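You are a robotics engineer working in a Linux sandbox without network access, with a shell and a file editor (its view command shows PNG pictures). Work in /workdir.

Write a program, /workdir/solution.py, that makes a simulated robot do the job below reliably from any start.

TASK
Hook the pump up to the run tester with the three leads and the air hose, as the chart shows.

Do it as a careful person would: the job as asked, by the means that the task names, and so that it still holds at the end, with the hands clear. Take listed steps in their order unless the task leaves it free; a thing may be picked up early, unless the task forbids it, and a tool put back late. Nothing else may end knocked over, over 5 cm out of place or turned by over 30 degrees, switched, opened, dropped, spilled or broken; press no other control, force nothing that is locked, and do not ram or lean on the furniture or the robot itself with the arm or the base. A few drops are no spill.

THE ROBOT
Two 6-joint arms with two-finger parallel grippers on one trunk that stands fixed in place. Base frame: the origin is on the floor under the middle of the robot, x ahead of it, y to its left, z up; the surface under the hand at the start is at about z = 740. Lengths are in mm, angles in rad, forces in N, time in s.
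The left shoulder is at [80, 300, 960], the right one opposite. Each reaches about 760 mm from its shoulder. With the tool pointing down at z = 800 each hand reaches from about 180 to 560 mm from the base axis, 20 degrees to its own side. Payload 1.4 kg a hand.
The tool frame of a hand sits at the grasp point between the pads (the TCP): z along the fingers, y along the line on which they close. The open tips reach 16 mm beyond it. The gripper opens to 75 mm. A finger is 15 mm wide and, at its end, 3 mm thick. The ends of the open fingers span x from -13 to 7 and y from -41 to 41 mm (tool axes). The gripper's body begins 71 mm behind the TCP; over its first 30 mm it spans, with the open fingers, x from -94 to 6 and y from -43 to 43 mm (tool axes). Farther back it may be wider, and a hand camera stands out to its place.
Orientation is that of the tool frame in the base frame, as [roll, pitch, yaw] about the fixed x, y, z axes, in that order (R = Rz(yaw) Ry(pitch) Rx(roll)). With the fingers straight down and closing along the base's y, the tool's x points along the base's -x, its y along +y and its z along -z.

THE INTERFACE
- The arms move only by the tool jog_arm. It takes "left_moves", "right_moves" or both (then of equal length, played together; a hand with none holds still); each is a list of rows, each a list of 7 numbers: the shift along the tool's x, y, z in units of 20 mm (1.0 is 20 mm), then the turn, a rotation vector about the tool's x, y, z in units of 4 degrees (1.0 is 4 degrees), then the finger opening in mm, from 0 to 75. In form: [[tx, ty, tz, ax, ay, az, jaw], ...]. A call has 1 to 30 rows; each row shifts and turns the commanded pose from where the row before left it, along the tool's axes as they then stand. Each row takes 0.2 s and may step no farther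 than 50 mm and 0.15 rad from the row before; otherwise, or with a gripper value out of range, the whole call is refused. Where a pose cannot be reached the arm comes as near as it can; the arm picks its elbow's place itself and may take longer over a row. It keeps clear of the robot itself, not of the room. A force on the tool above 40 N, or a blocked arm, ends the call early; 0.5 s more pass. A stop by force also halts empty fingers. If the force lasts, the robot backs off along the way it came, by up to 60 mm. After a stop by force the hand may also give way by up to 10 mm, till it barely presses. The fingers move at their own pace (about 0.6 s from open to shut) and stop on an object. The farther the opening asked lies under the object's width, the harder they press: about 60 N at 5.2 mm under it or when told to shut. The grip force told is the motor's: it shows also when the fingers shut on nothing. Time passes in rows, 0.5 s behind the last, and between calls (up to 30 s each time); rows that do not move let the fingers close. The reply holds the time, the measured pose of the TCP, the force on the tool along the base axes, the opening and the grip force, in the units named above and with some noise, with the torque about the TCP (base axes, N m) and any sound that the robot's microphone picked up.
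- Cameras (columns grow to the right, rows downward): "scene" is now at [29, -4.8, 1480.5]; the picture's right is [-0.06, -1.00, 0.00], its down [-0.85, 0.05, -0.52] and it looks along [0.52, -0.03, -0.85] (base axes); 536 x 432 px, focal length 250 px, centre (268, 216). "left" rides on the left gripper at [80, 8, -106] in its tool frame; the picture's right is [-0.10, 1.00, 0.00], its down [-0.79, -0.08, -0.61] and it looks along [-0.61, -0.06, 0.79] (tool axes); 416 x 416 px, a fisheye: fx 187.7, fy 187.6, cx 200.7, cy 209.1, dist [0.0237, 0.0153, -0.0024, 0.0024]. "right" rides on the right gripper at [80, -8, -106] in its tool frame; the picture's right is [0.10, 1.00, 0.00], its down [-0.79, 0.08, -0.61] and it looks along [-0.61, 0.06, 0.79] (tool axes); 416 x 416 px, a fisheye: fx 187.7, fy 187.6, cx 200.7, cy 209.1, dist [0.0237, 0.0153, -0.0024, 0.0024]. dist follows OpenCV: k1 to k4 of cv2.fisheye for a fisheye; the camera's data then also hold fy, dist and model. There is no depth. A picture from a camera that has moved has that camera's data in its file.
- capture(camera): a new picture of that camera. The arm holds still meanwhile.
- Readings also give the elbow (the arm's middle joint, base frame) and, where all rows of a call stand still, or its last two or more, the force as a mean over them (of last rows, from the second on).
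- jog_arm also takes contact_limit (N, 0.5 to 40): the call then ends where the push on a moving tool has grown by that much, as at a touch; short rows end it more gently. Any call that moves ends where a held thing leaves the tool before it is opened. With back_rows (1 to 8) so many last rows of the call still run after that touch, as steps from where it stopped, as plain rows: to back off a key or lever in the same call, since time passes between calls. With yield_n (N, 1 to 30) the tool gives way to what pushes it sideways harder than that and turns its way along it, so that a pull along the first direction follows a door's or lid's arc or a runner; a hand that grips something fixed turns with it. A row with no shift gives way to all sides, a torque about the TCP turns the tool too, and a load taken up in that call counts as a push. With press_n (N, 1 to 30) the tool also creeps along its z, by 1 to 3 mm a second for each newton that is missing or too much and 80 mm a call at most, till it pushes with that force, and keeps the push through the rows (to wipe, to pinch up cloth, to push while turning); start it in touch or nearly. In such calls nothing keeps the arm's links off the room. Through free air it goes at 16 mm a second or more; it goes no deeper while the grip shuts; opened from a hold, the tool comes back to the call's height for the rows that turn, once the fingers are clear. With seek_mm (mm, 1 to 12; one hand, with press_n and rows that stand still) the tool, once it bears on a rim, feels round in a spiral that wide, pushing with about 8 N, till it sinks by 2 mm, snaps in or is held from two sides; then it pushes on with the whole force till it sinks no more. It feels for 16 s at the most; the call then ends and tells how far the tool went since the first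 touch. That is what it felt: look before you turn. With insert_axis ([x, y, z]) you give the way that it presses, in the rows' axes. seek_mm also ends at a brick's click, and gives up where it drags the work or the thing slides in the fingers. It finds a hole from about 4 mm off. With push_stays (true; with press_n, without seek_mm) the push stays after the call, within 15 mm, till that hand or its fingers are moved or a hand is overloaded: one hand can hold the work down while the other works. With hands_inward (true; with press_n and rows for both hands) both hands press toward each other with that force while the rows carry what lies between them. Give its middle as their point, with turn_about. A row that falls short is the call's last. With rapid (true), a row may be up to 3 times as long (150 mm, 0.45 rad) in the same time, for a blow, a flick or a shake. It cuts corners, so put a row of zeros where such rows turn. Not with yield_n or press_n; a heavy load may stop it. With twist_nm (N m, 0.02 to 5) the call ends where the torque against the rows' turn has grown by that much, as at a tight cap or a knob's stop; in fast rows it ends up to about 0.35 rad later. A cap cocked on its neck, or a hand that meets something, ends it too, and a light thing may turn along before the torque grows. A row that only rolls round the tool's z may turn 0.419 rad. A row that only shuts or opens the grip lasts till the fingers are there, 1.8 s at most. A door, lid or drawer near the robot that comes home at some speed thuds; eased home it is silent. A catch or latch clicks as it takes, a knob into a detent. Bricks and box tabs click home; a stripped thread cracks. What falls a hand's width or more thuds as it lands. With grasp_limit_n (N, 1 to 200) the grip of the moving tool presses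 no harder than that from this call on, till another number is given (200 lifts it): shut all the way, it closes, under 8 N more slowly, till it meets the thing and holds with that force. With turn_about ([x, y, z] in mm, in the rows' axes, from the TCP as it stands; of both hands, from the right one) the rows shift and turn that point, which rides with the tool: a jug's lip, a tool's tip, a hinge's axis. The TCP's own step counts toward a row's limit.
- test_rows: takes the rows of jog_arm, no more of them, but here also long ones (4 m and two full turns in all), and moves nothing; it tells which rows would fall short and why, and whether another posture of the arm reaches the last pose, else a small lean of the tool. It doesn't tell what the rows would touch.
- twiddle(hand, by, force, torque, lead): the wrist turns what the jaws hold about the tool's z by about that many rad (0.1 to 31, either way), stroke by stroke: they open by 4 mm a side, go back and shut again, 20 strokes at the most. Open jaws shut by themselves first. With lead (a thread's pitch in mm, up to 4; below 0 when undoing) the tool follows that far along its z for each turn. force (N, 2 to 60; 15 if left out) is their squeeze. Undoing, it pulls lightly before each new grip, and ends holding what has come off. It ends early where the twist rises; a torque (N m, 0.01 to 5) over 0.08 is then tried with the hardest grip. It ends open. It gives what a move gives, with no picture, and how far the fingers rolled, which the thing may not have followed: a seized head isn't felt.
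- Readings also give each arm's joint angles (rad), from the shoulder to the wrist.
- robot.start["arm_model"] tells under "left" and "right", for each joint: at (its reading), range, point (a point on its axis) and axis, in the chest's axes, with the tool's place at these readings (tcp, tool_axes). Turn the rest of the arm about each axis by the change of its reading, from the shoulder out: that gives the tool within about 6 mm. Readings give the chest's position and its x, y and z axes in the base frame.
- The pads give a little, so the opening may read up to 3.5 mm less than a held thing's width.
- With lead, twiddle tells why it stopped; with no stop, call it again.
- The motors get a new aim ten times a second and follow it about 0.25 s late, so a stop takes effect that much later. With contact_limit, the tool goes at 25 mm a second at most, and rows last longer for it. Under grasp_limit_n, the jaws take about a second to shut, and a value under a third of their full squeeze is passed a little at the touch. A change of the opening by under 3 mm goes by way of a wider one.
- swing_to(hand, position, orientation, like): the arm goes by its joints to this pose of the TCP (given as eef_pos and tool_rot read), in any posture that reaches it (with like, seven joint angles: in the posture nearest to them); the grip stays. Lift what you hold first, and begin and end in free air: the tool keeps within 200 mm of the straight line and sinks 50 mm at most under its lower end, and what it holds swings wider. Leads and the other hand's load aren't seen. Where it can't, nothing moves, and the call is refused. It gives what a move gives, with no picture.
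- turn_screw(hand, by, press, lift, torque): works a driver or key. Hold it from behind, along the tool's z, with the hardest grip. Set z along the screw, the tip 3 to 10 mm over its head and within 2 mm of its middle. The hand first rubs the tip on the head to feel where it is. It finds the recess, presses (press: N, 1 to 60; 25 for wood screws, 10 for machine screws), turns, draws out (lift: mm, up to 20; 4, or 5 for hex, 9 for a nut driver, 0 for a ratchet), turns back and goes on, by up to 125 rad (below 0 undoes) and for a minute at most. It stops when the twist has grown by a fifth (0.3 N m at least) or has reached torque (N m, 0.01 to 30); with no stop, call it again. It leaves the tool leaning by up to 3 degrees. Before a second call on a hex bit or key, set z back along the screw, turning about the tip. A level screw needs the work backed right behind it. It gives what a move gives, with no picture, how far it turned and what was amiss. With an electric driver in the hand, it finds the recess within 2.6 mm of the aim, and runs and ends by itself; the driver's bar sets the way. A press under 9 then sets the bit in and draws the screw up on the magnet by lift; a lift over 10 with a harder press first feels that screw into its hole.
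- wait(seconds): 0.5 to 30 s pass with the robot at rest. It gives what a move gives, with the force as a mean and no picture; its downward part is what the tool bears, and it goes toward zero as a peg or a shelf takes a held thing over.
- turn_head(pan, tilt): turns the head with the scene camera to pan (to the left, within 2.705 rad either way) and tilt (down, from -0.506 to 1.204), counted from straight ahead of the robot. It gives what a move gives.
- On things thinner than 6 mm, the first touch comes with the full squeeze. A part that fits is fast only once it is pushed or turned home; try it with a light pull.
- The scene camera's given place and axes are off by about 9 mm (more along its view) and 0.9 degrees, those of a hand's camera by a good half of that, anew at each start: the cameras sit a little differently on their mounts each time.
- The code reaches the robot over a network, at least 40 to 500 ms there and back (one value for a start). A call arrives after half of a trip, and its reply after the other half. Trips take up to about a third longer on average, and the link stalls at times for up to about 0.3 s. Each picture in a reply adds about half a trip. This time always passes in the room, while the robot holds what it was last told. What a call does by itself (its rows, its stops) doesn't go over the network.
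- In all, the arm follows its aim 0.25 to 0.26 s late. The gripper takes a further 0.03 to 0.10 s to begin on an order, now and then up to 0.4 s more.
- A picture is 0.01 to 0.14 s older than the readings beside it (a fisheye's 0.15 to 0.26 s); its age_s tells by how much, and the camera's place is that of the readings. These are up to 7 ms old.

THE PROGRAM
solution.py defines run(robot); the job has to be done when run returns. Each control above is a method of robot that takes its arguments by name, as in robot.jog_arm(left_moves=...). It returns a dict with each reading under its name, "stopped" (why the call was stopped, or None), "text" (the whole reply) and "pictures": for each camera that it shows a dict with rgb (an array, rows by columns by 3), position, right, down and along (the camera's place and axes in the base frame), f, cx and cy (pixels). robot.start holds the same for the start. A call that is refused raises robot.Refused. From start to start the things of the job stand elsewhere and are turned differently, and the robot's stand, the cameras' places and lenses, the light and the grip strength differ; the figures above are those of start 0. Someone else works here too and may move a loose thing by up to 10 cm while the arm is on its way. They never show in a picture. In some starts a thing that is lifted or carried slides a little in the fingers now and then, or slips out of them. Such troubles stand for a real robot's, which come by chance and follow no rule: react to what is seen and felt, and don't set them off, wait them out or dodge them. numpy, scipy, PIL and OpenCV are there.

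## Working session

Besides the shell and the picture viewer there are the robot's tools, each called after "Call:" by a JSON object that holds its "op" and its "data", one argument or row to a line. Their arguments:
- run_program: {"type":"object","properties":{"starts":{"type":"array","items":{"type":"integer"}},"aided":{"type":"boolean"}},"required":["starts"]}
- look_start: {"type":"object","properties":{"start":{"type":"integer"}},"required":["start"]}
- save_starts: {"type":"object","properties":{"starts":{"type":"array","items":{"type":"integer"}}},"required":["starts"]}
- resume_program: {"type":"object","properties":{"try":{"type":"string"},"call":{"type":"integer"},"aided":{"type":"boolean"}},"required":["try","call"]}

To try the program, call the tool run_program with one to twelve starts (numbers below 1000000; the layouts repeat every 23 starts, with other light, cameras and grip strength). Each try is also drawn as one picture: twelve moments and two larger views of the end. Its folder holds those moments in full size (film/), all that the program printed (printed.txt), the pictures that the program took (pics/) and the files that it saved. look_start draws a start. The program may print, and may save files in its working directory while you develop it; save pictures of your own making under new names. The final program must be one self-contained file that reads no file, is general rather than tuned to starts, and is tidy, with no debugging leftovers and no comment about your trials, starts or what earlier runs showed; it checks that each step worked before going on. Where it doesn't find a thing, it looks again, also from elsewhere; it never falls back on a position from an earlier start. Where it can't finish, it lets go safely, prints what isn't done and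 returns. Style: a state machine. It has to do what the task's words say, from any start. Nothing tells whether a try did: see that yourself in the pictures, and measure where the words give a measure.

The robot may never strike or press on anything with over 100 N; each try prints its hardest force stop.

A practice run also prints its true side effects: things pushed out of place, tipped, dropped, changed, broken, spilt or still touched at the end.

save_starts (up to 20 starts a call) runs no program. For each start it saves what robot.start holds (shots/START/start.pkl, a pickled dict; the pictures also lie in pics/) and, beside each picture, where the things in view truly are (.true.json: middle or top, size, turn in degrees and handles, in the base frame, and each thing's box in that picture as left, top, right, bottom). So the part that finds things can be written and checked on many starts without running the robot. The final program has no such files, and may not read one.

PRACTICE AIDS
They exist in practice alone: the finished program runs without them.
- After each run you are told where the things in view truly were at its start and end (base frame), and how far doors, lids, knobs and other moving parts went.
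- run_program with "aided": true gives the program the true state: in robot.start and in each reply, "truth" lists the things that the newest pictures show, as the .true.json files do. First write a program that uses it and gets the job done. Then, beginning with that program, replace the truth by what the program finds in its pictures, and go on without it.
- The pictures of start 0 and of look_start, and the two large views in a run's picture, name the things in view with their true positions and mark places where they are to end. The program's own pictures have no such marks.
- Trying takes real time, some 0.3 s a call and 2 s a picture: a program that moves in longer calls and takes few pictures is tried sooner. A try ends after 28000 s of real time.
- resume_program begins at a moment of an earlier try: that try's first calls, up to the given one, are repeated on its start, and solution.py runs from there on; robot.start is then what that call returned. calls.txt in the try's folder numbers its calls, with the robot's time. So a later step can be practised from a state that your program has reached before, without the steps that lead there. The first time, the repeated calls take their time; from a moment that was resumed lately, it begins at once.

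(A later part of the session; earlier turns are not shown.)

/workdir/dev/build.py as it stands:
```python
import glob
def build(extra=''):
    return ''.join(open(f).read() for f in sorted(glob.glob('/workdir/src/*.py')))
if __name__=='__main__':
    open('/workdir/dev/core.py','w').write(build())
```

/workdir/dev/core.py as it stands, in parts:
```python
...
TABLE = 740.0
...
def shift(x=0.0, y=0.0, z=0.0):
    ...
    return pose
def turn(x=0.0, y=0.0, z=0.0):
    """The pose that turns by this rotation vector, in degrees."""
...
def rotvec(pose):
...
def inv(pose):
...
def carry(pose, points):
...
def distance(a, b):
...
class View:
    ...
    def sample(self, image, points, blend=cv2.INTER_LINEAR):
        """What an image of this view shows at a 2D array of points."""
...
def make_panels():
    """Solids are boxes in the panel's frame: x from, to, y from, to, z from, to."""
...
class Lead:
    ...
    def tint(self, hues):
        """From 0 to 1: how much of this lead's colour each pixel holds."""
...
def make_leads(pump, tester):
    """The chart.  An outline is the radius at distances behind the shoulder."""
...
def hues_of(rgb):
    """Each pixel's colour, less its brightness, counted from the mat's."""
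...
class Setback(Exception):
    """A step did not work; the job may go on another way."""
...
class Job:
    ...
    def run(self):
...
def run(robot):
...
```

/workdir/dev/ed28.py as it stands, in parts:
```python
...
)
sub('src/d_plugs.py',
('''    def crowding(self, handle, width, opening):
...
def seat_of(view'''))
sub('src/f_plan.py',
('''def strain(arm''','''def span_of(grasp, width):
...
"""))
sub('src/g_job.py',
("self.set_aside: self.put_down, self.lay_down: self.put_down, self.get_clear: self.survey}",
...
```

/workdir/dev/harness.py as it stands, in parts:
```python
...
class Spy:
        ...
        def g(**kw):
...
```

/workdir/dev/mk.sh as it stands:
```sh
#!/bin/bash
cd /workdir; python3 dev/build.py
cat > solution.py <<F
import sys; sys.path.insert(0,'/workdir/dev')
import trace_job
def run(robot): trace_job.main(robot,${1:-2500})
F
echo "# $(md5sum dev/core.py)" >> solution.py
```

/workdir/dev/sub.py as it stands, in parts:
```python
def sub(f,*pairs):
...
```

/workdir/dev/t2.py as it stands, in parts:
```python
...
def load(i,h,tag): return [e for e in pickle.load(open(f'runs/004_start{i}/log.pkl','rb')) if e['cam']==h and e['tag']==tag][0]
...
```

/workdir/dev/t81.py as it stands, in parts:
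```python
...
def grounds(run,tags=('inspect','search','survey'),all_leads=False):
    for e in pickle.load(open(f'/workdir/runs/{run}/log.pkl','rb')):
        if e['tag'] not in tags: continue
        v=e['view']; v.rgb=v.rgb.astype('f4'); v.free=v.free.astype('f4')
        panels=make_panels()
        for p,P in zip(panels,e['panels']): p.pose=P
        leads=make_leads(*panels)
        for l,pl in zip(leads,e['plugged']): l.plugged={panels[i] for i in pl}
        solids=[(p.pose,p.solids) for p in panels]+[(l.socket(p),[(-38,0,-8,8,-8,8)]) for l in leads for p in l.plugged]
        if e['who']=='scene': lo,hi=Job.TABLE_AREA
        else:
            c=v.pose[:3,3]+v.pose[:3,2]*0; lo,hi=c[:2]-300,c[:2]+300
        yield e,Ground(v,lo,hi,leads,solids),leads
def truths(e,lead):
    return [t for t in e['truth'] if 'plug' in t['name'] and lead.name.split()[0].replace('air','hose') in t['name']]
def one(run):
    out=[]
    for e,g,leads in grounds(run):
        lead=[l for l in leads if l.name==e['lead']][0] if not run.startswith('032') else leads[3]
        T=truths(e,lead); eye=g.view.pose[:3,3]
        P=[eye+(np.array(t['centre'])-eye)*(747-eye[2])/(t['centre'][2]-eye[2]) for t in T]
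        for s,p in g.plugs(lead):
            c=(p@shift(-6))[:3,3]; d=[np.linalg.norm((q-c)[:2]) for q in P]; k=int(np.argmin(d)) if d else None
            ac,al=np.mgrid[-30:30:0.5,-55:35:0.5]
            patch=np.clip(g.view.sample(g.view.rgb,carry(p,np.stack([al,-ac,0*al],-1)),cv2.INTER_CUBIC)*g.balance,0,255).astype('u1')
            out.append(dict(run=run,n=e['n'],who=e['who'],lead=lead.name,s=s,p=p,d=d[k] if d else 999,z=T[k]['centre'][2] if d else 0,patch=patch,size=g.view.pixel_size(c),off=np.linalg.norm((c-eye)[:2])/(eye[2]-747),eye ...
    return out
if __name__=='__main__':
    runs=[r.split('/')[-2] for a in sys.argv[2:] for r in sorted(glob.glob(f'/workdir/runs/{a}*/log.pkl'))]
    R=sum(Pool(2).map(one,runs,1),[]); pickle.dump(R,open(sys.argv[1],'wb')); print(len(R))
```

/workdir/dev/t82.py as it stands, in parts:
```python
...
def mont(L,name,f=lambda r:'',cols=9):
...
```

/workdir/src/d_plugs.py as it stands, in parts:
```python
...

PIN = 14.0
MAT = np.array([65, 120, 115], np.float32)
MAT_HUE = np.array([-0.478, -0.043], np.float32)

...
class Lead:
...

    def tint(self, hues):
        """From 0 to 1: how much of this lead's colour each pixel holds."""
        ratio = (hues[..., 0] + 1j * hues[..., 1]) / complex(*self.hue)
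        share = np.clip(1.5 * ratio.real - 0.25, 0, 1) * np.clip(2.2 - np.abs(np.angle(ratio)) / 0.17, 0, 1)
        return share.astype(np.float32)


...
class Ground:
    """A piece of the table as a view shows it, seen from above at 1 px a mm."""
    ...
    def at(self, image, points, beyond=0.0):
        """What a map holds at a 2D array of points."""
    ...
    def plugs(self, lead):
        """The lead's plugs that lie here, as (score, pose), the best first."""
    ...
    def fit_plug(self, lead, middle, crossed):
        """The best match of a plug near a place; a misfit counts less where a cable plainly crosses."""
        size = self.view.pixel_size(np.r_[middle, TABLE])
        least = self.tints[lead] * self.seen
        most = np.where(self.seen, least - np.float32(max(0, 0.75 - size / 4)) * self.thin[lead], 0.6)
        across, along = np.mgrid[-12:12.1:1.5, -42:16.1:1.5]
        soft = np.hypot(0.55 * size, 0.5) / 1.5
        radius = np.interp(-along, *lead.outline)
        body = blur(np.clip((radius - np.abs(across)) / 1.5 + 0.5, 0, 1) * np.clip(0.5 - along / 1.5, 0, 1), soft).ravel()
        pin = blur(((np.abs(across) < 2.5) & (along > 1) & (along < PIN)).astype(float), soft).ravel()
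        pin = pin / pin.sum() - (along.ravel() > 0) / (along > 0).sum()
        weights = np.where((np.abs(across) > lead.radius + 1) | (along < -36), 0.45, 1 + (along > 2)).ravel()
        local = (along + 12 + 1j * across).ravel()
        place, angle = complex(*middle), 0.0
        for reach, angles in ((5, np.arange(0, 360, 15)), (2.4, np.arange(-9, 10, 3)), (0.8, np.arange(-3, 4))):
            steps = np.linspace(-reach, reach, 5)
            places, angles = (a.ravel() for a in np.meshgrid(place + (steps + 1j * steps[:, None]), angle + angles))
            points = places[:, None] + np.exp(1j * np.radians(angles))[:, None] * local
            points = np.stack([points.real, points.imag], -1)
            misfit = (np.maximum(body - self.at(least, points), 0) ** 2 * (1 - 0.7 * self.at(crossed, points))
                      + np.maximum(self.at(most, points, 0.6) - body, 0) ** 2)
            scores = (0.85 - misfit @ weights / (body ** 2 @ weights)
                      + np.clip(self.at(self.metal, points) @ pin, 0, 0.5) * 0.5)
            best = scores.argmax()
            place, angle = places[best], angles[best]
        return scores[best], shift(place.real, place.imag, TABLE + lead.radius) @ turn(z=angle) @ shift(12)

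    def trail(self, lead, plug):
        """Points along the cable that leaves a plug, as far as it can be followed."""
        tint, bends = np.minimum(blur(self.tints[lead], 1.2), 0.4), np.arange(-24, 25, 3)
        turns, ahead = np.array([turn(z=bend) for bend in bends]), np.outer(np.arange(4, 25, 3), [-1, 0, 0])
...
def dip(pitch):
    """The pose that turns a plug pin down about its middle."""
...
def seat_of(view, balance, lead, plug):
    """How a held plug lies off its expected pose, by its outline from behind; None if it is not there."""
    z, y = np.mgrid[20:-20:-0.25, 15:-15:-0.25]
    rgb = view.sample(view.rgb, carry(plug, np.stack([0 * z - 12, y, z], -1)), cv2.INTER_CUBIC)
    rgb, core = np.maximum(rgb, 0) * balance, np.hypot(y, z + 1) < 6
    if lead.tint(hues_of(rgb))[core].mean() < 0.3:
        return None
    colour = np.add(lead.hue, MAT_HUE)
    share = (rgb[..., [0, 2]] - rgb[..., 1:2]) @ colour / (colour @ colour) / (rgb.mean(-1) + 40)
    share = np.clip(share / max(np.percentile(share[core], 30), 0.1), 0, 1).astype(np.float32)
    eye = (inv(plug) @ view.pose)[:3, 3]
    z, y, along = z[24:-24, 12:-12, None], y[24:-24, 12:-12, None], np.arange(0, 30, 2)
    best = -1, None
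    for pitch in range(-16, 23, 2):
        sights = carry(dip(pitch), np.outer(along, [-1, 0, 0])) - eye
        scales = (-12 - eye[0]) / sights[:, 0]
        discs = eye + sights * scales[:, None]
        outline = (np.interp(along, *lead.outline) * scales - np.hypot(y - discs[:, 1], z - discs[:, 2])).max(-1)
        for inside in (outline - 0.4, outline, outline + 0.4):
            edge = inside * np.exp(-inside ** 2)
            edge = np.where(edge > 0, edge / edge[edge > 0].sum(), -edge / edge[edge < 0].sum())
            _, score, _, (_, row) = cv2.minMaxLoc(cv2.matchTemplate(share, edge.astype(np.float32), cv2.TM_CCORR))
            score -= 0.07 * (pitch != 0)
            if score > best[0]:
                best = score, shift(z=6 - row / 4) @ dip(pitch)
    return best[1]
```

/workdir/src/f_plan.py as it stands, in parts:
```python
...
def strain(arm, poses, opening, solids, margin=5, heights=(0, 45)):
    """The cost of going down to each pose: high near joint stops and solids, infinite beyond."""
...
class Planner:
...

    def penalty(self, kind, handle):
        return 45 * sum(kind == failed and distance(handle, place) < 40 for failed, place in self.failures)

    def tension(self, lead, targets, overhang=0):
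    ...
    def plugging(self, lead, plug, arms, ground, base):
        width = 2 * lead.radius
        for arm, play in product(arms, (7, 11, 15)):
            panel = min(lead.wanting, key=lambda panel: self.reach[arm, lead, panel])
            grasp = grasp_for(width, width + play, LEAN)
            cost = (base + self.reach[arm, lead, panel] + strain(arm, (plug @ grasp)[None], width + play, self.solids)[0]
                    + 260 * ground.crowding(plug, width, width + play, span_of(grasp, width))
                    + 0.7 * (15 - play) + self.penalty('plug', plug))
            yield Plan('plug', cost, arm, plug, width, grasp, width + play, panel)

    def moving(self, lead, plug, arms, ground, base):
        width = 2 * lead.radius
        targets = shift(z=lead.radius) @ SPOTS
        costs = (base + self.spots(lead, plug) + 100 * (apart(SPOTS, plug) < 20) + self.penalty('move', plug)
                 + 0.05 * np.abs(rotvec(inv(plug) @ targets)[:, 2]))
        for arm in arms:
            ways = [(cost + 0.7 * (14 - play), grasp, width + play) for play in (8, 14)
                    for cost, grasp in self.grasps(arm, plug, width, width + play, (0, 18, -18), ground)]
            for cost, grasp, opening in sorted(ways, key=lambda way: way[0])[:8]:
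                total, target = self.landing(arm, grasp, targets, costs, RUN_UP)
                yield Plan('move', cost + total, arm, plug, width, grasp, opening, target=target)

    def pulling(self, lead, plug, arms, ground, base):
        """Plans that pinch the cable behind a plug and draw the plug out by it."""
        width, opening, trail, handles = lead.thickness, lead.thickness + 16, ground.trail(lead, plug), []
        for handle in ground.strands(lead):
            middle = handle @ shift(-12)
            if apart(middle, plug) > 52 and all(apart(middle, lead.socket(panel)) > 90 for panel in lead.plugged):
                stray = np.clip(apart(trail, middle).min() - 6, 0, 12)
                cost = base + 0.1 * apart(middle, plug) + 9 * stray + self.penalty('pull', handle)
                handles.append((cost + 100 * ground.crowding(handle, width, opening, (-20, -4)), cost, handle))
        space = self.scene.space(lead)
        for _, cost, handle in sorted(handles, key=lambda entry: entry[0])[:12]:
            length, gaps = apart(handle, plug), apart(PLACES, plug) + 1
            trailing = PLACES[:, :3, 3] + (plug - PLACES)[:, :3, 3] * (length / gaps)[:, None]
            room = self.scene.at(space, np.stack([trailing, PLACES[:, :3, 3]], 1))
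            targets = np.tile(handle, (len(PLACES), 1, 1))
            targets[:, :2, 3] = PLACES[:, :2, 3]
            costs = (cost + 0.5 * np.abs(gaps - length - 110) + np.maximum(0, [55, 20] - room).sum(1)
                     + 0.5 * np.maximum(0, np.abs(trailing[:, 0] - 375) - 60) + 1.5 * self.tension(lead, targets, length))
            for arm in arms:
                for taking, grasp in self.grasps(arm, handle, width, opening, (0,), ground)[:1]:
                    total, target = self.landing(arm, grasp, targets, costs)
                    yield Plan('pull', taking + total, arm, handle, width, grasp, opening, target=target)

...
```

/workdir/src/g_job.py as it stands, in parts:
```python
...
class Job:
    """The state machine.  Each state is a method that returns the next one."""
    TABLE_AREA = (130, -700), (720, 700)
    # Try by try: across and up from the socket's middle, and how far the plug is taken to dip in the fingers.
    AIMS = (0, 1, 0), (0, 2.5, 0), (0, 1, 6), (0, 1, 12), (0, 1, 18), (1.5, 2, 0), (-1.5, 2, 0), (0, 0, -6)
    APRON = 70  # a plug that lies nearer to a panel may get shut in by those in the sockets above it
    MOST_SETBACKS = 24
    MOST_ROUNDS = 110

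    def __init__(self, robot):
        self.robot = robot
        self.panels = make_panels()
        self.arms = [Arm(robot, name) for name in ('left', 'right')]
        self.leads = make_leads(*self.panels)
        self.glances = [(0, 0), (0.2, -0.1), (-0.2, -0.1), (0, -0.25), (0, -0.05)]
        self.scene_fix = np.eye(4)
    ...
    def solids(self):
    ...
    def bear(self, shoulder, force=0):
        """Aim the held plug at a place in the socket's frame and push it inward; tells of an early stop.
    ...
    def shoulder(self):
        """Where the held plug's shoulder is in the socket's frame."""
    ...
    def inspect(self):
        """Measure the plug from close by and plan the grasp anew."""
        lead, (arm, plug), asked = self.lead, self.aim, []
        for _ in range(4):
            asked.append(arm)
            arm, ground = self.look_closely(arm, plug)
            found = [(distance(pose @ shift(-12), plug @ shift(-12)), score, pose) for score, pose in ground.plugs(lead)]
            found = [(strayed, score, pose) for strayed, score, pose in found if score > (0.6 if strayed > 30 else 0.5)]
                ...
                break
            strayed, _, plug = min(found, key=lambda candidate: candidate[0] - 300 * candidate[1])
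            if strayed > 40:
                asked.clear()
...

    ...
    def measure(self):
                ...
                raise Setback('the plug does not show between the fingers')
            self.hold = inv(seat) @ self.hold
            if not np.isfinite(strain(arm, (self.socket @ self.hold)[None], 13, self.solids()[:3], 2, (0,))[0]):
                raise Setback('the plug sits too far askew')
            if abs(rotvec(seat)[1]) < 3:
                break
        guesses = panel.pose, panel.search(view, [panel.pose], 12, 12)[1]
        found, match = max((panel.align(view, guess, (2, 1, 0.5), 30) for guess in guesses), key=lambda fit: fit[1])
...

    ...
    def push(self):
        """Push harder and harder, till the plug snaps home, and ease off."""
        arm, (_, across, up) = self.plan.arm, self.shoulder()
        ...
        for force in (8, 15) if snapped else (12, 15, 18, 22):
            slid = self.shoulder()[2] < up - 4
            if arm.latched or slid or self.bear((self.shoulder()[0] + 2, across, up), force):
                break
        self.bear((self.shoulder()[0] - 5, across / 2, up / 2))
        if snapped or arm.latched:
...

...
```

View /workdir/v/a.png

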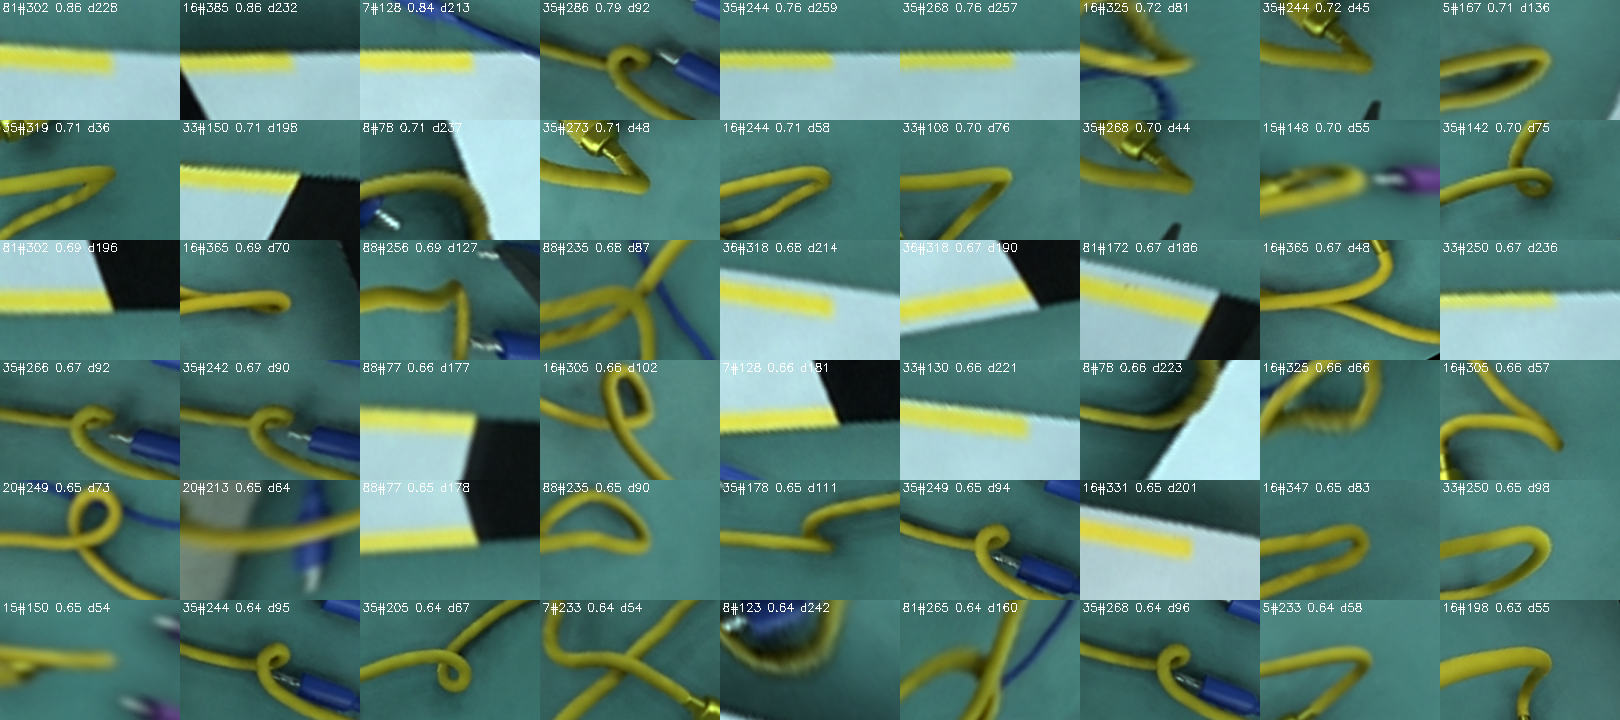

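```bash
cd /workdir/dev && cat > t83.py <<'E'
from harness import *
from core import *
from t82 import mont
R=pickle.load(open(sys.argv[1],'rb'))
leads={l.name:l for l in make_leads(*make_panels())}
ac,al=np.mgrid[-30:30:0.5,-55:35:0.5]
H=[r for r in R if r['who']!='scene' and r['s']>.45]
for r in H:
    l=leads[r['lead']]; t=l.tint(hues_of(r['patch'].astype('f4')))
    core_=(al<-3)&(al>-20)&(np.abs(ac)<l.radius-2)
    r['fill']=np.minimum(t[core_]/0.6,1).mean(); r['true']=r['d']<25
for nm,L in (('true',[r for r in H if r['true']]),('false',[r for r in H if not r['true']])):
    print(nm); print(np.histogram2d([r['s'] for r in L],[r['fill'] for r in L],[np.r_[.45,.5,.55,.6,.65,.7,.75,.8,1.2],np.r_[0,.5,.6,.7,.75,.8,.85,.9,.95,.98,1.01]])[0].astype(int))
F=sorted([r for r in H if not r['true'] and r['fill']>.88],key=lambda r:-r['s'])[:36]
T=sorted([r for r in H if r['true']],key=lambda r:r['fill'])[:18]
mont(F+T,'a',lambda r:'%.2f'%r['fill'])
E
python3 t83.py /tmp/c32.pkl
```

```text
true
[[  0   0   0   0   1   1   0   0   0   1]
 [  0   0   0   0   0   1   0   0   1   3]
 [  0   0   0   1   0   0   0   0   0   1]
 [  0   0   0   0   0   0   0   0   0   7]
 [  0   0   0   0   0   0   0   1   0   3]
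 [  0   0   0   0   0   0   0   1   0   5]
 [  0   0   0   0   0   0   0   1   0  20]
 [  0   0   0   0   0   0   0   0   0 135]]
false
[[ 5  6 94 30 38 17  9  3  1  3]
 [ 1  6 24 50 25 11  9 10  3  1]
 [ 0  1 10  7 20 21 13 12  4  4]
 [ 0  0  6  3 11  3 15 10  3  2]
 [ 0  0  2  2  1  0  4  8  4  2]
 [ 0  0  0  0  0  0  1  4  4  0]
 [ 0  0  0  0  2  0  0  0  0  1]
 [ 0  0  0  0  0  0  2  1  0  0]]
```

View /workdir/v/a.png

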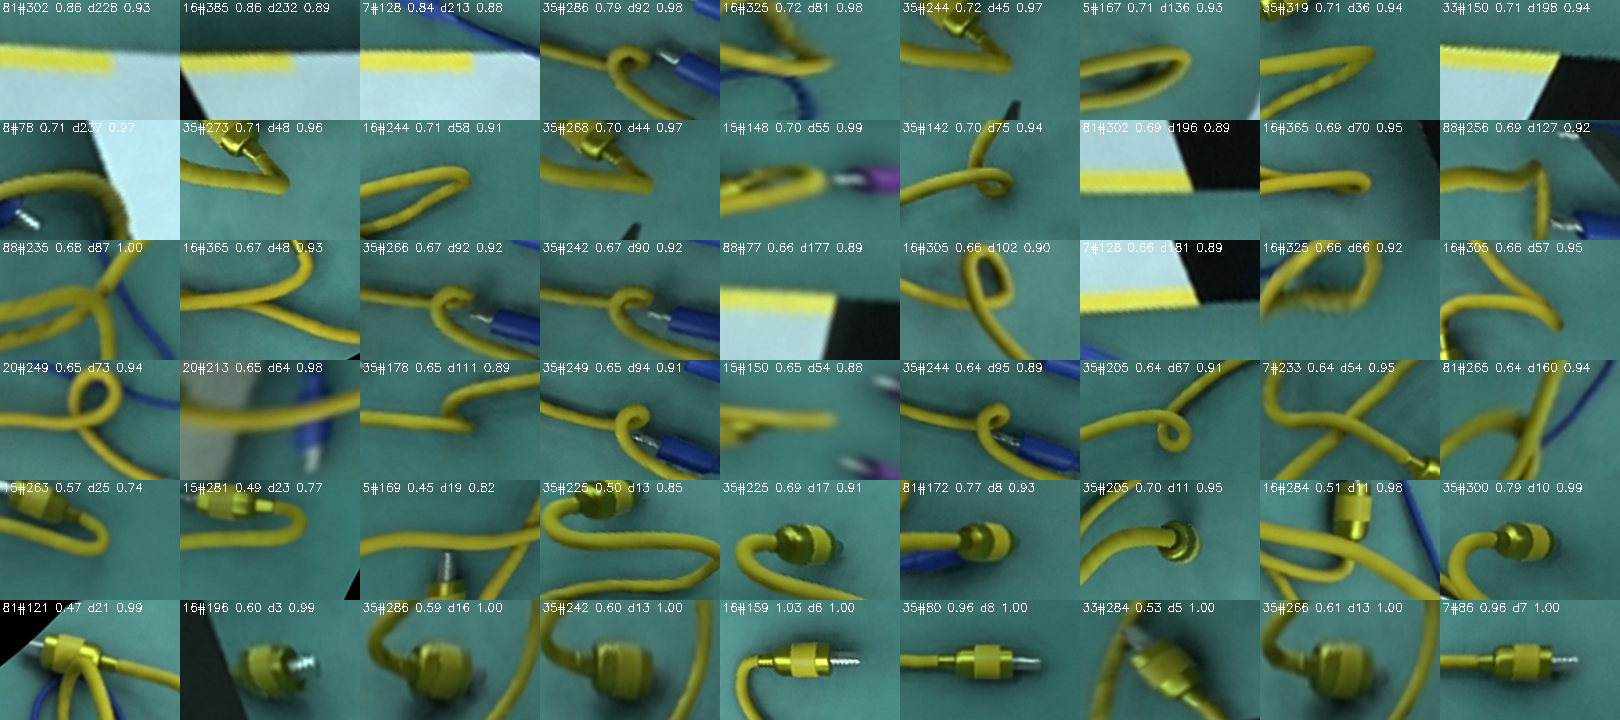

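```bash
cd /workdir/dev && cat sub.py && python3 - <<'E'
from sub import sub
sub('src/d_plugs.py',
("""            best = scores.argmax()
            place, angle = places[best], angles[best]
        return scores[best], shift""","""            best = scores.argmax()
            place, angle = places[best], angles[best]
        core = points[best:best + 1, body > 0.92]
        cover = self.at(least, core) + 2 * self.at(crossed, core) + self.at(1 - np.float32(self.seen), core)
        hollow = np.maximum(1 - cover / 0.6, 0).mean()
        HOLLOW.append(hollow)
        return scores[best], shift"""),
("""PIN = 14.0
""","""PIN = 14.0
HOLLOW = []
"""))
E
python3 build.py; python3 - <<'E'
s=open('t81.py').read()
s=s.replace("""        lead=[l for l in leads if l.name==e['lead']][0] if not run.startswith('032') else leads[3]
""","""      for lead in ([l for l in leads if l.name==e['lead']] if not run.startswith('032') else [leads[3],leads[e['n']%3]]):
""").replace("for s,p in g.plugs(lead):","for s,p in g.plugs(lead):\n            hol=HM[float(s)]").replace("dict(run=run,","dict(hol=hol,run=run,")
s=s.replace("def one(run):","""HM={}
_f=Ground.fit_plug
def _g(*a):
    r=_f(*a); HM[float(r[0])]=core.HOLLOW[-1] if hasattr(core,'HOLLOW') else 0; return r
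Ground.fit_plug=_g
def one(run):""")
open('t81.py','w').write(s)
E
time python3 t81.py /tmp/c32.pkl 032 025 026 028
cat > t84.py <<'E'
from harness import *
R=pickle.load(open(sys.argv[1],'rb'))
for who in ('hand','scene'):
 for hose in (1,0):
  S=[r for r in R if (r['who']=='scene')==(who=='scene') and ('hose' in r['lead'])==hose and r['z']<790 and (who=='scene' or r['off']<0.8)]
  h=[np.histogram2d([r['s'] for r in L],[r['hol'] for r in L],[np.r_[.45,.55,.6,.65,.7,.75,.8,1.2],np.r_[0,.01,.02,.04,.06,.09,.12,.16,.2,.3,1.01]])[0].astype(int) for L in ([r for r in S if r['d']<25],[r for r in S if r['d']>=25])]
  print(who,'hose' if hose else 'lead'); [print(a,b) for a,b in zip(*h)]
E
python3 t84.py /tmp/c32.pkl
```

```text
def sub(f,*pairs):
    f='/workdir/'+f; s=open(f).read()
    for a,b in pairs:
        assert s.count(a)==1,(f,a,s.count(a)); s=s.replace(a,b)
    open(f,'w').write(s)
2438
hand hose
[1 0 1 1 0 1 0 2 0 0] [  1   0   1   5   3  11  31  32 154   9]
[0 0 0 0 0 0 0 1 0 0] [ 2  0  2  1 11  5  8 18 11  0]
[4 0 0 0 0 0 0 0 0 0] [0 0 0 1 6 6 9 7 0 0]
[2 0 0 0 1 0 0 0 0 0] [0 0 2 0 7 0 0 0 0 0]
[3 0 1 1 0 0 0 0 0 0] [0 0 1 1 2 1 0 0 0 0]
[20  0  0  1  0  0  0  0  0  0] [0 0 0 1 0 0 0 0 0 0]
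[138   0   0   0   0   0   0   0   0   0] [0 0 0 0 0 0 0 0 0 0]
hand lead
[2 0 1 0 0 0 0 0 0 0] [0 0 0 0 1 1 0 0 2 0]
[0 0 0 0 0 0 0 0 0 0] [0 0 0 0 0 0 0 0 0 0]
[2 0 0 0 0 0 0 0 0 0] [0 0 0 0 0 0 0 0 0 0]
[0 0 0 0 1 0 0 0 0 0] [0 0 0 0 0 0 0 0 0 0]
[2 0 1 0 0 0 0 0 0 0] [0 0 0 0 0 0 0 0 0 0]
[2 0 0 0 0 0 0 0 0 0] [0 0 0 0 0 0 0 0 0 0]
[68  1  0  1  0  0  0  0  0  0] [0 0 0 0 0 0 0 0 0 0]
scene hose
[5 3 1 2 1 0 0 0 1 0] [ 1  3 24 22 38 57 77 70 71 54]
[5 1 0 0 0 0 0 0 0 0] [ 0  4 16 15 37 18 21 12 17  8]
[7 2 2 1 0 0 0 0 0 0] [11  3 14 14 10 15  7  9  4  3]
[6 2 1 0 0 0 0 0 0 0] [ 6  7  7 10 10  6  6  4  0  1]
[10  6  3  2  1  0  0  0  0  0] [14  2  4  2  3  1  0  1  1  0]
[11  2  9  0  0  0  0  0  0  0] [4 0 0 2 0 1 0 0 0 0]
[37 15 21 11  2  1  0  0  0  0] [2 1 0 1 0 0 0 0 0 0]
scene lead
[0 0 0 1 0 1 1 0 0 2] [0 0 0 0 0 0 2 2 0 0]
[0 0 0 0 0 0 1 0 0 0] [0 0 0 0 0 2 1 0 0 0]
[0 0 0 0 0 1 0 0 0 0] [0 0 1 0 0 0 0 0 0 0]
[0 0 0 0 0 0 0 0 0 1] [0 1 0 0 0 0 0 0 0 0]
[6 0 0 0 1 0 0 0 0 0] [0 0 0 0 0 0 0 0 0 0]
[2 0 0 0 0 0 0 0 0 0] [0 0 0 0 0 0 0 0 0 0]
[283   0   0   0   0   0   0   0   0   0] [19  0  0  0  0  0  0  0  0  0]
real	1m52.046s
user	3m35.964s
sys	0m2.949s
```

```bash
cd /workdir/dev && python3 - <<'E'
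from sub import sub
sub('src/d_plugs.py',
("""        HOLLOW.append(hollow)
        return scores[best], shift(place.real, place.imag, TABLE + lead.radius) @ turn(z=angle) @ shift(12)
""","""        return (scores[best] - 1.5 * min(hollow, 0.12),
                shift(place.real, place.imag, TABLE + lead.radius) @ turn(z=angle) @ shift(12))
"""),
("HOLLOW = []\n",""),
('''        """The best match of a plug near a place; a misfit counts less where a cable plainly crosses."""
''','''        """The best match of a plug near a place.

        A misfit counts less where a cable plainly crosses, and more where the mat shows through, as in a loop.
        """
'''))
E
python3 build.py; cat > t85.py <<'E'
from t81 import *
ims=[];V=[]
for run in [r.split('/')[-2] for a in sys.argv[1:] for r in sorted(glob.glob(f'/workdir/runs/{a}*/log.pkl'))]:
    for e in pickle.load(open(f'/workdir/runs/{run}/log.pkl','rb')):
        if e['tag']!='measure' or 'hose' not in e['lead']: continue
        v=e['view']; v.rgb=v.rgb.astype('f4'); a=e['arms'][e['who']=='right']; lead=make_leads(*make_panels())[3]
        plug=a['pose']@inv(e['plan']['grasp'])
        z,y=np.mgrid[26:-26:-0.25,20:-20:-0.25]
        rgb=np.maximum(v.sample(v.rgb,carry(plug,np.stack([0*z-12,y,z],-1)),cv2.INTER_CUBIC),0)*a['balance']; c=np.hypot(y,z+1)<6
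        t=lead.tint(hues_of(rgb))[c].mean(); h=np.median(hues_of(rgb)[c],0); ra=complex(*h)/complex(*lead.hue)
        T=min(truths(e,lead),key=lambda t:np.linalg.norm(t['centre']-plug[:3,3]))
        im=np.clip(rgb*1.3,0,255).astype('u1'); cv2.putText(im,f"{run[9:]}#{e['n']} {t:.2f} t{T['tilt']}",(2,11),0,0.4,(255,255,255)); cv2.putText(im,f"{ra.real:.2f} {np.angle(ra):.2f}",(2,200),0,0.4,(255,255,255)); ims.append((t,im))
ims.sort(key=lambda x:x[0]); print(np.round([t for t,_ in ims],2).tolist()); ims=[i for _,i in ims][:30]; ims+=[0*ims[0]]*(-len(ims)%10)
cv2.imwrite('/workdir/v/a.png',np.vstack([np.hstack(ims[i:i+10]) for i in range(0,len(ims),10)])[...,::-1])
E
python3 t85.py 032 | sed -E 's/(\.[0-9]{2})[0-9]+/\1/g'
```

```text
[0.57, 0.58, 0.63, 0.63, 0.67, 0.68, 0.70, 0.75, 0.81, 0.85, 0.87, 0.91, 0.91, 0.92, 0.92, 0.93, 0.93, 0.93, 0.93, 0.97, 0.98, 0.98, 0.98, 0.98, 0.98, 0.98, 0.99, 0.99, 0.99, 0.99, 0.99, 0.99, 0.99, 0.99, 0.99, 1.0, 1.0, 1.0, 1.0]
```

View /workdir/v/a.png

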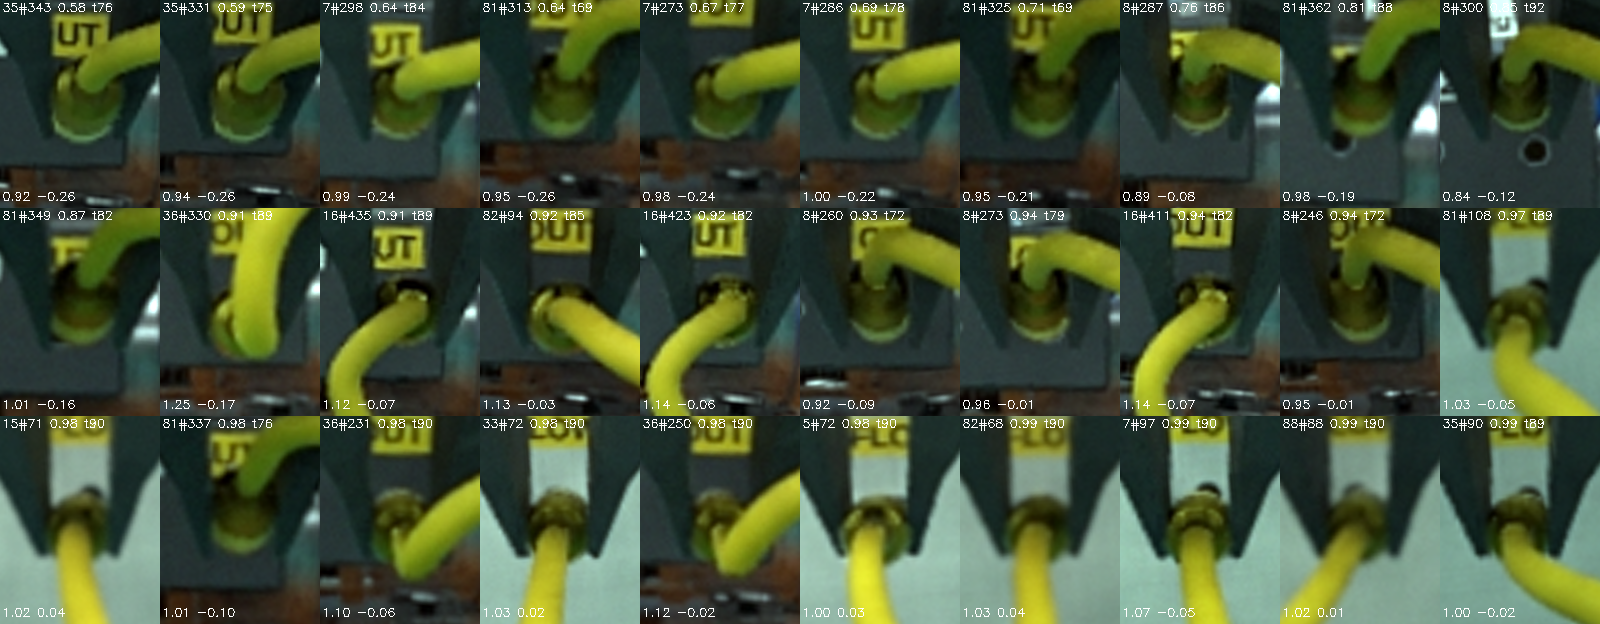

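```bash
cd /workdir && awk '/== bring #24/{p=1} /== release/{if(p)exit} p' runs/032_start8/out.txt | cut -c1-330 | head -60; cat dev/t60.py
```

```text
== bring #243 t=703 real=437 air hose
== measure #244 t=716 real=450 air hose
   came [-2.7  1.9  0.2]
  held z0.5/p0
  match 0.99
  match 0.99
  socket [481.1 122.1 801.5 | -1.9 0.0 0.0] d [-1.9  2.8  0.2] true d [-1.3 10.8  2.2] z 805.0 yaw -135.0 tilt 72
== enter #246 t=720 real=454 air hose
   settled [-22.6 0.6 -1.1 | 0.3 0.1 -0.3]
   settled [-24.7 0.5 2.9 | 0.1 0.0 0.2]
   settled [-22.0 -1.5 -0.3 | -0.2 -0.1 -0.1]
   #250 bear [-3  0  1] 0 -> [-10.9 -0.1 -0.7 | 0.5 1.1 -1.4] [-3.5, -1.9, 0.7] 13.9 []
   #251 bear [-8.9 -0.1 -0.7] 5 -> [-8.9 -1.4 -0.2 | 0.1 0.0 -1.2] [-5.3, 0.7, 1.2] 13.9 []
   #252 bear [-6.9 -1.4 -0.2] 9 -> [-7.9 -2.5 0.1 | -0.1 -0.2 -1.1] [-8.8, -0.5, 1.2] 13.9 []
== push #252 t=734 real=466 air hose
   #253 bear [-5.9 -2.5  0.1] 12 -> [-6.6 -3.7 -0.1 | -0.1 -0.3 -0.9] [-13.0, -0.9, 2.0] 13.9 []
   #254 bear [-4.6 -2.5  0.1] 15 -> [-6.1 -4.7 -1.2 | -0.1 0.2 -1.5] [-16.8, -3.6, 5.4] 13.9 []
   #255 bear [-4.1 -2.5  0.1] 18 -> [-5.6 -5.4 -2.1 | -0.2 0.4 -1.5] [-18.5, 0.2, 7.3] 13.9 []
   #256 bear [-3.6 -2.5  0.1] 22 -> [18.6 -32.6 -31.9 | -3.6 0.8 -2.5] [-14.3, -2.4, 5.2] 13.9 []
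   #257 bear [13.6 -1.2  0. ] 0 -> [13.6 -27.1 -21.3 | -1.3 2.5 -5.3] [-0.3, -2.3, -1.6] 13.9 []
== withdraw #257 t=743 real=474 air hose
== measure #258 t=746 real=476 air hose
   came [-5.   1.9  3.9]
  held z1.0/p0
  match 0.99
  match 0.99
  socket [480.8 121.5 801.4 | -1.9 0.0 0.0] d [-2.3  2.2  0.1] true d [-2.3 10.8  1.3] z 808.0 yaw -132.0 tilt 72
== enter #260 t=749 real=479 air hose
   settled [-23.2 1.4 3.1 | -0.1 -0.0 0.2]
   settled [-22.8 0.3 3.1 | 0.1 -0.0 -0.1]
   #263 bear [-3.   0.   2.5] 0 -> [-10.2 -0.0 0.0 | 0.8 0.9 -0.8] [-3.0, -1.6, 0.0] 13.9 []
   #264 bear [-8.2 -0.   0. ] 5 -> [-8.6 -1.1 0.5 | 0.2 0.6 -0.4] [-5.7, -0.1, 1.6] 13.9 []
   #265 bear [-6.6 -1.1  0.5] 9 -> [-6.7 -2.9 0.5 | 0.0 0.4 -0.2] [-9.7, -0.6, 2.5] 13.9 []
== push #265 t=760 real=488 air hose
   #266 bear [-4.7 -2.9  0.5] 12 -> [-5.9 -3.8 0.0 | 0.1 0.2 -0.5] [-15.0, -3.7, 2.6] 13.9 []
   #267 bear [-3.9 -2.9  0.5] 15 -> [-5.6 -4.6 -0.4 | -0.0 0.3 -0.5] [-15.6, -0.4, 6.2] 13.9 []
   #268 bear [-3.6 -2.9  0.5] 18 -> [-5.4 -5.7 -1.8 | -0.2 0.5 -0.5] [-18.4, -2.0, 5.9] 13.9 []
   < 269 jog_arm {} ['stopped in row 3 (right hand): the force on the tool passed its limit at 40 N (the readings are from after the stop); the commanded pose is now the measured one']
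   #269 bear [-3.4 -2.9  0.5] 22 -> [12.7 -35.6 -37.5 | -3.0 3.4 -2.0] [0.5, 0.4, -0.1] 13.9 []
   #270 bear [ 7.7 -1.5  0.3] 0 -> [12.9 -26.6 -13.1 | -2.1 0.1 -4.6] [-0.2, -3.5, -0.9] 13.9 []
== withdraw #270 t=769 real=496 air hose
== measure #271 t=771 real=498 air hose
   came [-4.6  1.8  5. ]
  held z0.8/p0
  match 0.99
  match 0.99
  socket [480.8 121.9 801.5 | -1.9 0.0 0.0] d [-2.3  2.6  0.2] true d [-1.9 10.4  1.9] z 810.0 yaw -116.0 tilt 79
== enter #273 t=775 real=502 air hose
   settled [-21.7 0.7 -1.3 | -0.0 0.0 0.5]
   settled [-24.0 0.4 2.9 | 0.1 0.1 -0.1]
   settled [-21.5 0.4 1.2 | -0.2 -0.1 -0.2]
   #277 bear [-3  0  1] 0 -> [-8.6 -0.9 1.3 | 0.3 0.2 -0.9] [-4.1, -1.8, 1.4] 13.9 []
   #278 bear [-6.6 -0.9  1.3] 5 -> [-5.1 -2.3 2.8 | -0.3 -0.6 -0.4] [-5.2, 0.7, 0.1] 13.9 []
   #279 bear [-3.1 -2.3  2.8] 9 -> [-3.0 -3.8 3.2 | -0.6 -0.9 -0.2] [-7.7, 0.1, -0.1] 13.9 []
== push #279 t=789 real=515 air hose
   #280 bear [-1.  -3.8  3.2] 12 -> [-0.3 -4.8 2.0 | -0.5 -0.5 0.0] [-12.0, -0.6, 0.6] 13.9 []
   #281 bear [ 1.7 -3.8  3.2] 15 -> [0.9 -5.9 1.5 | -0.3 0.0 -0.5] [-16.2, -2.2, 4.9] 13.9 []
   #282 bear [ 2.9 -3.8  3.2] 18 -> [1.4 -6.6 0.4 | -0.1 0.3 -0.7] [-19.1, -0.4, 7.4] 13.9 []
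   #283 bear [ 3.4 -3.8  3.2] 22 -> [2.1 -7.4 -1.2 | -0.2 0.6 -1.0] [-21.7, 0.4, 10.9] 13.9 []
   #284 bear [-2.9 -1.9  1.6] 0 -> [-1.5 -2.6 1.4 | 0.1 0.2 0.0] [-0.1, 0.1, 0.0] 13.9 []
import sys,pickle,numpy as np
from core import *
np.set_printoptions(suppress=True,linewidth=220,precision=2)
run=sys.argv[1]; arm=sys.argv[2]; lo,hi=int(sys.argv[3]),int(sys.argv[4])
st,log=pickle.load(open(f'../runs/{run}/calls.pkl','rb'))
for n in range(lo,hi+1):
    k,kw,r=log[n-1]
    rows=kw.get(arm+'_moves')
    if k=='capture': print(n,'capture'); continue
    print(n,k,len(rows) if rows else None,{a:b for a,b in kw.items() if 'moves' not in a},'t',r['t'],'pos',r[arm+'_eef_pos'],'rot',np.degrees(r[arm+'_tool_rot']),'q',r[arm+'_joint angles'],'F',r[arm+'_force'],'elb',r[arm+'_elbow'],(r['stopped'] or '')[:40])
print(st['arm_model'][arm])
```

```bash
cd /workdir && cat > dev/t86.py <<'E'
import re,glob,sys,numpy as np,collections
D=collections.defaultdict(list)
for a in sys.argv[1:]:
  for d in sorted(glob.glob(f'/workdir/runs/{a}*')):
    txt=open(d+'/out.txt').read()
    for blk in txt.split('== enter')[1:]:
        blk=re.split('== (?:release|withdraw|regrip)',blk)[0]
        B=[(int(m[1]),*map(float,m.groups()[1:4]),'snap' in m[5]) for m in re.finditer(r'bear \[.*?\] (\d+) -> \[(\S+) (\S+) (\S+) (.*)',blk)]
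        for p,b in zip(B,B[1:]):
            if b[0]>=12 and not p[4]:
                D['hose' in blk.split('\n')[0],b[0]].append((p[1],'snap' if b[4] else 'SLIP' if np.hypot(b[2]-p[2],b[3]-p[3])>9 else 'late' if B[-1][4] else 'no'))
bins=[-20,-7,-6,-5,-4,-3,-2,0,2,20]
for k in sorted(D):
    print(k,*[f"{o} {np.histogram([x for x,y in D[k] if y==o],bins)[0]}" for o in ('snap','late','no','SLIP')])
E
python3 dev/t86.py 027 029 031 032
```

```text
(False, 12) snap [ 1  0  3  5 17 18 34 32 23] late [ 1  5  3  5 10 11 21 11 14] no [15 10 19 11 10  5 15  6  4] SLIP [0 0 0 0 0 0 0 0 0]
(False, 15) snap [ 0  0  0  2  1  2 17 15 24] late [0 0 2 2 2 1 5 3 5] no [ 8 12 15 13  7 11 16  8  5] SLIP [0 0 0 0 0 0 0 0 0]
(False, 18) snap [0 0 0 1 0 0 0 1 5] late [0 0 1 0 1 2 4 3 2] no [ 6 11 11 13  5 10 15 11  9] SLIP [0 1 0 0 1 0 0 0 0]
(False, 22) snap [0 0 0 1 0 0 1 2 5] late [0 0 0 0 0 1 0 0 2] no [ 0  1  1  3  1  3  6  6 10] SLIP [0 0 0 0 0 1 0 0 0]
(True, 12) snap [0 0 0 0 0 1 0 1 3] late [ 1  1  3  7 13 14 20 15  9] no [ 3  2  4 15 13  6  4 10  9] SLIP [0 0 0 0 0 0 0 0 0]
(True, 15) snap [ 0  0  2  1  5  4 17 15 24] late [0 0 0 1 2 2 4 1 5] no [ 0  3  3  9  9 12  5 11 14] SLIP [0 0 0 0 0 0 0 0 0]
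(True, 18) snap [0 0 0 0 0 0 2 1 7] late [0 0 0 0 0 1 1 0 3] no [ 0  1  2  5  3  9  2 13 18] SLIP [0 1 1 0 0 2 0 0 0]
(True, 22) snap [0 0 0 0 0 0 2 0 3] late [0 0 0 0 0 0 0 0 0] no [ 0  0  0  3  2  3  2  8 17] SLIP [0 0 3 0 2 3 1 1 1]
```

```bash
cd /workdir/dev && python3 - <<'E'
from sub import sub
sub('src/d_plugs.py',
('''    def tint(self, hues):
        """From 0 to 1: how much of this lead's colour each pixel holds."""''',
'''    def tint(self, hues, spread=0.17):
        """From 0 to 1: how much of this lead's colour each pixel holds."""'''),
("np.abs(np.angle(ratio)) / 0.17","np.abs(np.angle(ratio)) / spread"),
("if lead.tint(hues_of(rgb))[core].mean() < 0.3:","if lead.tint(hues_of(rgb), 0.27)[core].mean() < 0.3:  # wide, for the mat tinges its underside"))
sub('src/g_job.py',
("MOST_SETBACKS = 24","MOST_SETBACKS = 40"),
("MOST_ROUNDS = 110","MOST_ROUNDS = 140"),
('''            self.hold = inv(seat) @ self.hold
            if not np.isfinite(strain(arm, (self.socket @ self.hold)[None], 13, self.solids()[:3], 2, (0,))[0]):
                raise Setback('the plug sits too far askew')
            if abs(rotvec(seat)[1]) < 3:
                break
''','''            seats = np.array([seat, seat @ dip(-rotvec(seat)[1])] if self.misses < 2 else [seat])
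            able = np.isfinite(strain(arm, self.socket @ inv(seats) @ self.hold, 13, self.solids()[:3], 2, (0,)))
            if not able.any():
                raise Setback('the plug sits too far askew')
            seat = seats[able.argmax()]
            self.hold = inv(seat) @ self.hold
            if abs(rotvec(seat)[1]) < 3:
                break
'''),
('''        """Push harder and harder, till the plug snaps home, and ease off."""''',
'''        """Push harder and harder, till the plug snaps home, and ease off; hardest only with the pin well in."""'''),
('''            slid = self.shoulder()[2] < up - 4
            if arm.latched or slid or self.bear((self.shoulder()[0] + 2, across, up), force):
                break
''','''            depth, _, height = self.shoulder()
            astray = height < up - 4 or (force > 15 and depth < -2.3)
            if arm.latched or astray or self.bear((depth + 2, across, up), force):
                break
'''),
('''            strayed, _, plug = min(found, key=lambda candidate: candidate[0] - 300 * candidate[1])
''','''            strayed, _, plug = min(found, key=lambda fit: fit[0] - 500 * fit[1] + self.planner.penalty(fit[2]) / 2)
'''))
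sub('src/f_plan.py',
('''    def penalty(self, kind, handle):
        return 45 * sum(kind == failed and distance(handle, place) < 40 for failed, place in self.failures)
''','''    def penalty(self, handle, kind=None):
        """A cost for each grasp, of one kind or of any, that was made here and put no plug home."""
        return 45 * sum(kind in (failed, None) and distance(handle, place) < 40 for failed, place in self.failures)
'''),
("self.penalty('plug', plug)","self.penalty(plug, 'plug')"),("self.penalty('move', plug)","self.penalty(plug, 'move')"),("self.penalty('pull', handle)","self.penalty(handle, 'pull')"))
E
cd .. && dev/mk.sh 4000
```

```text
(no output)
```

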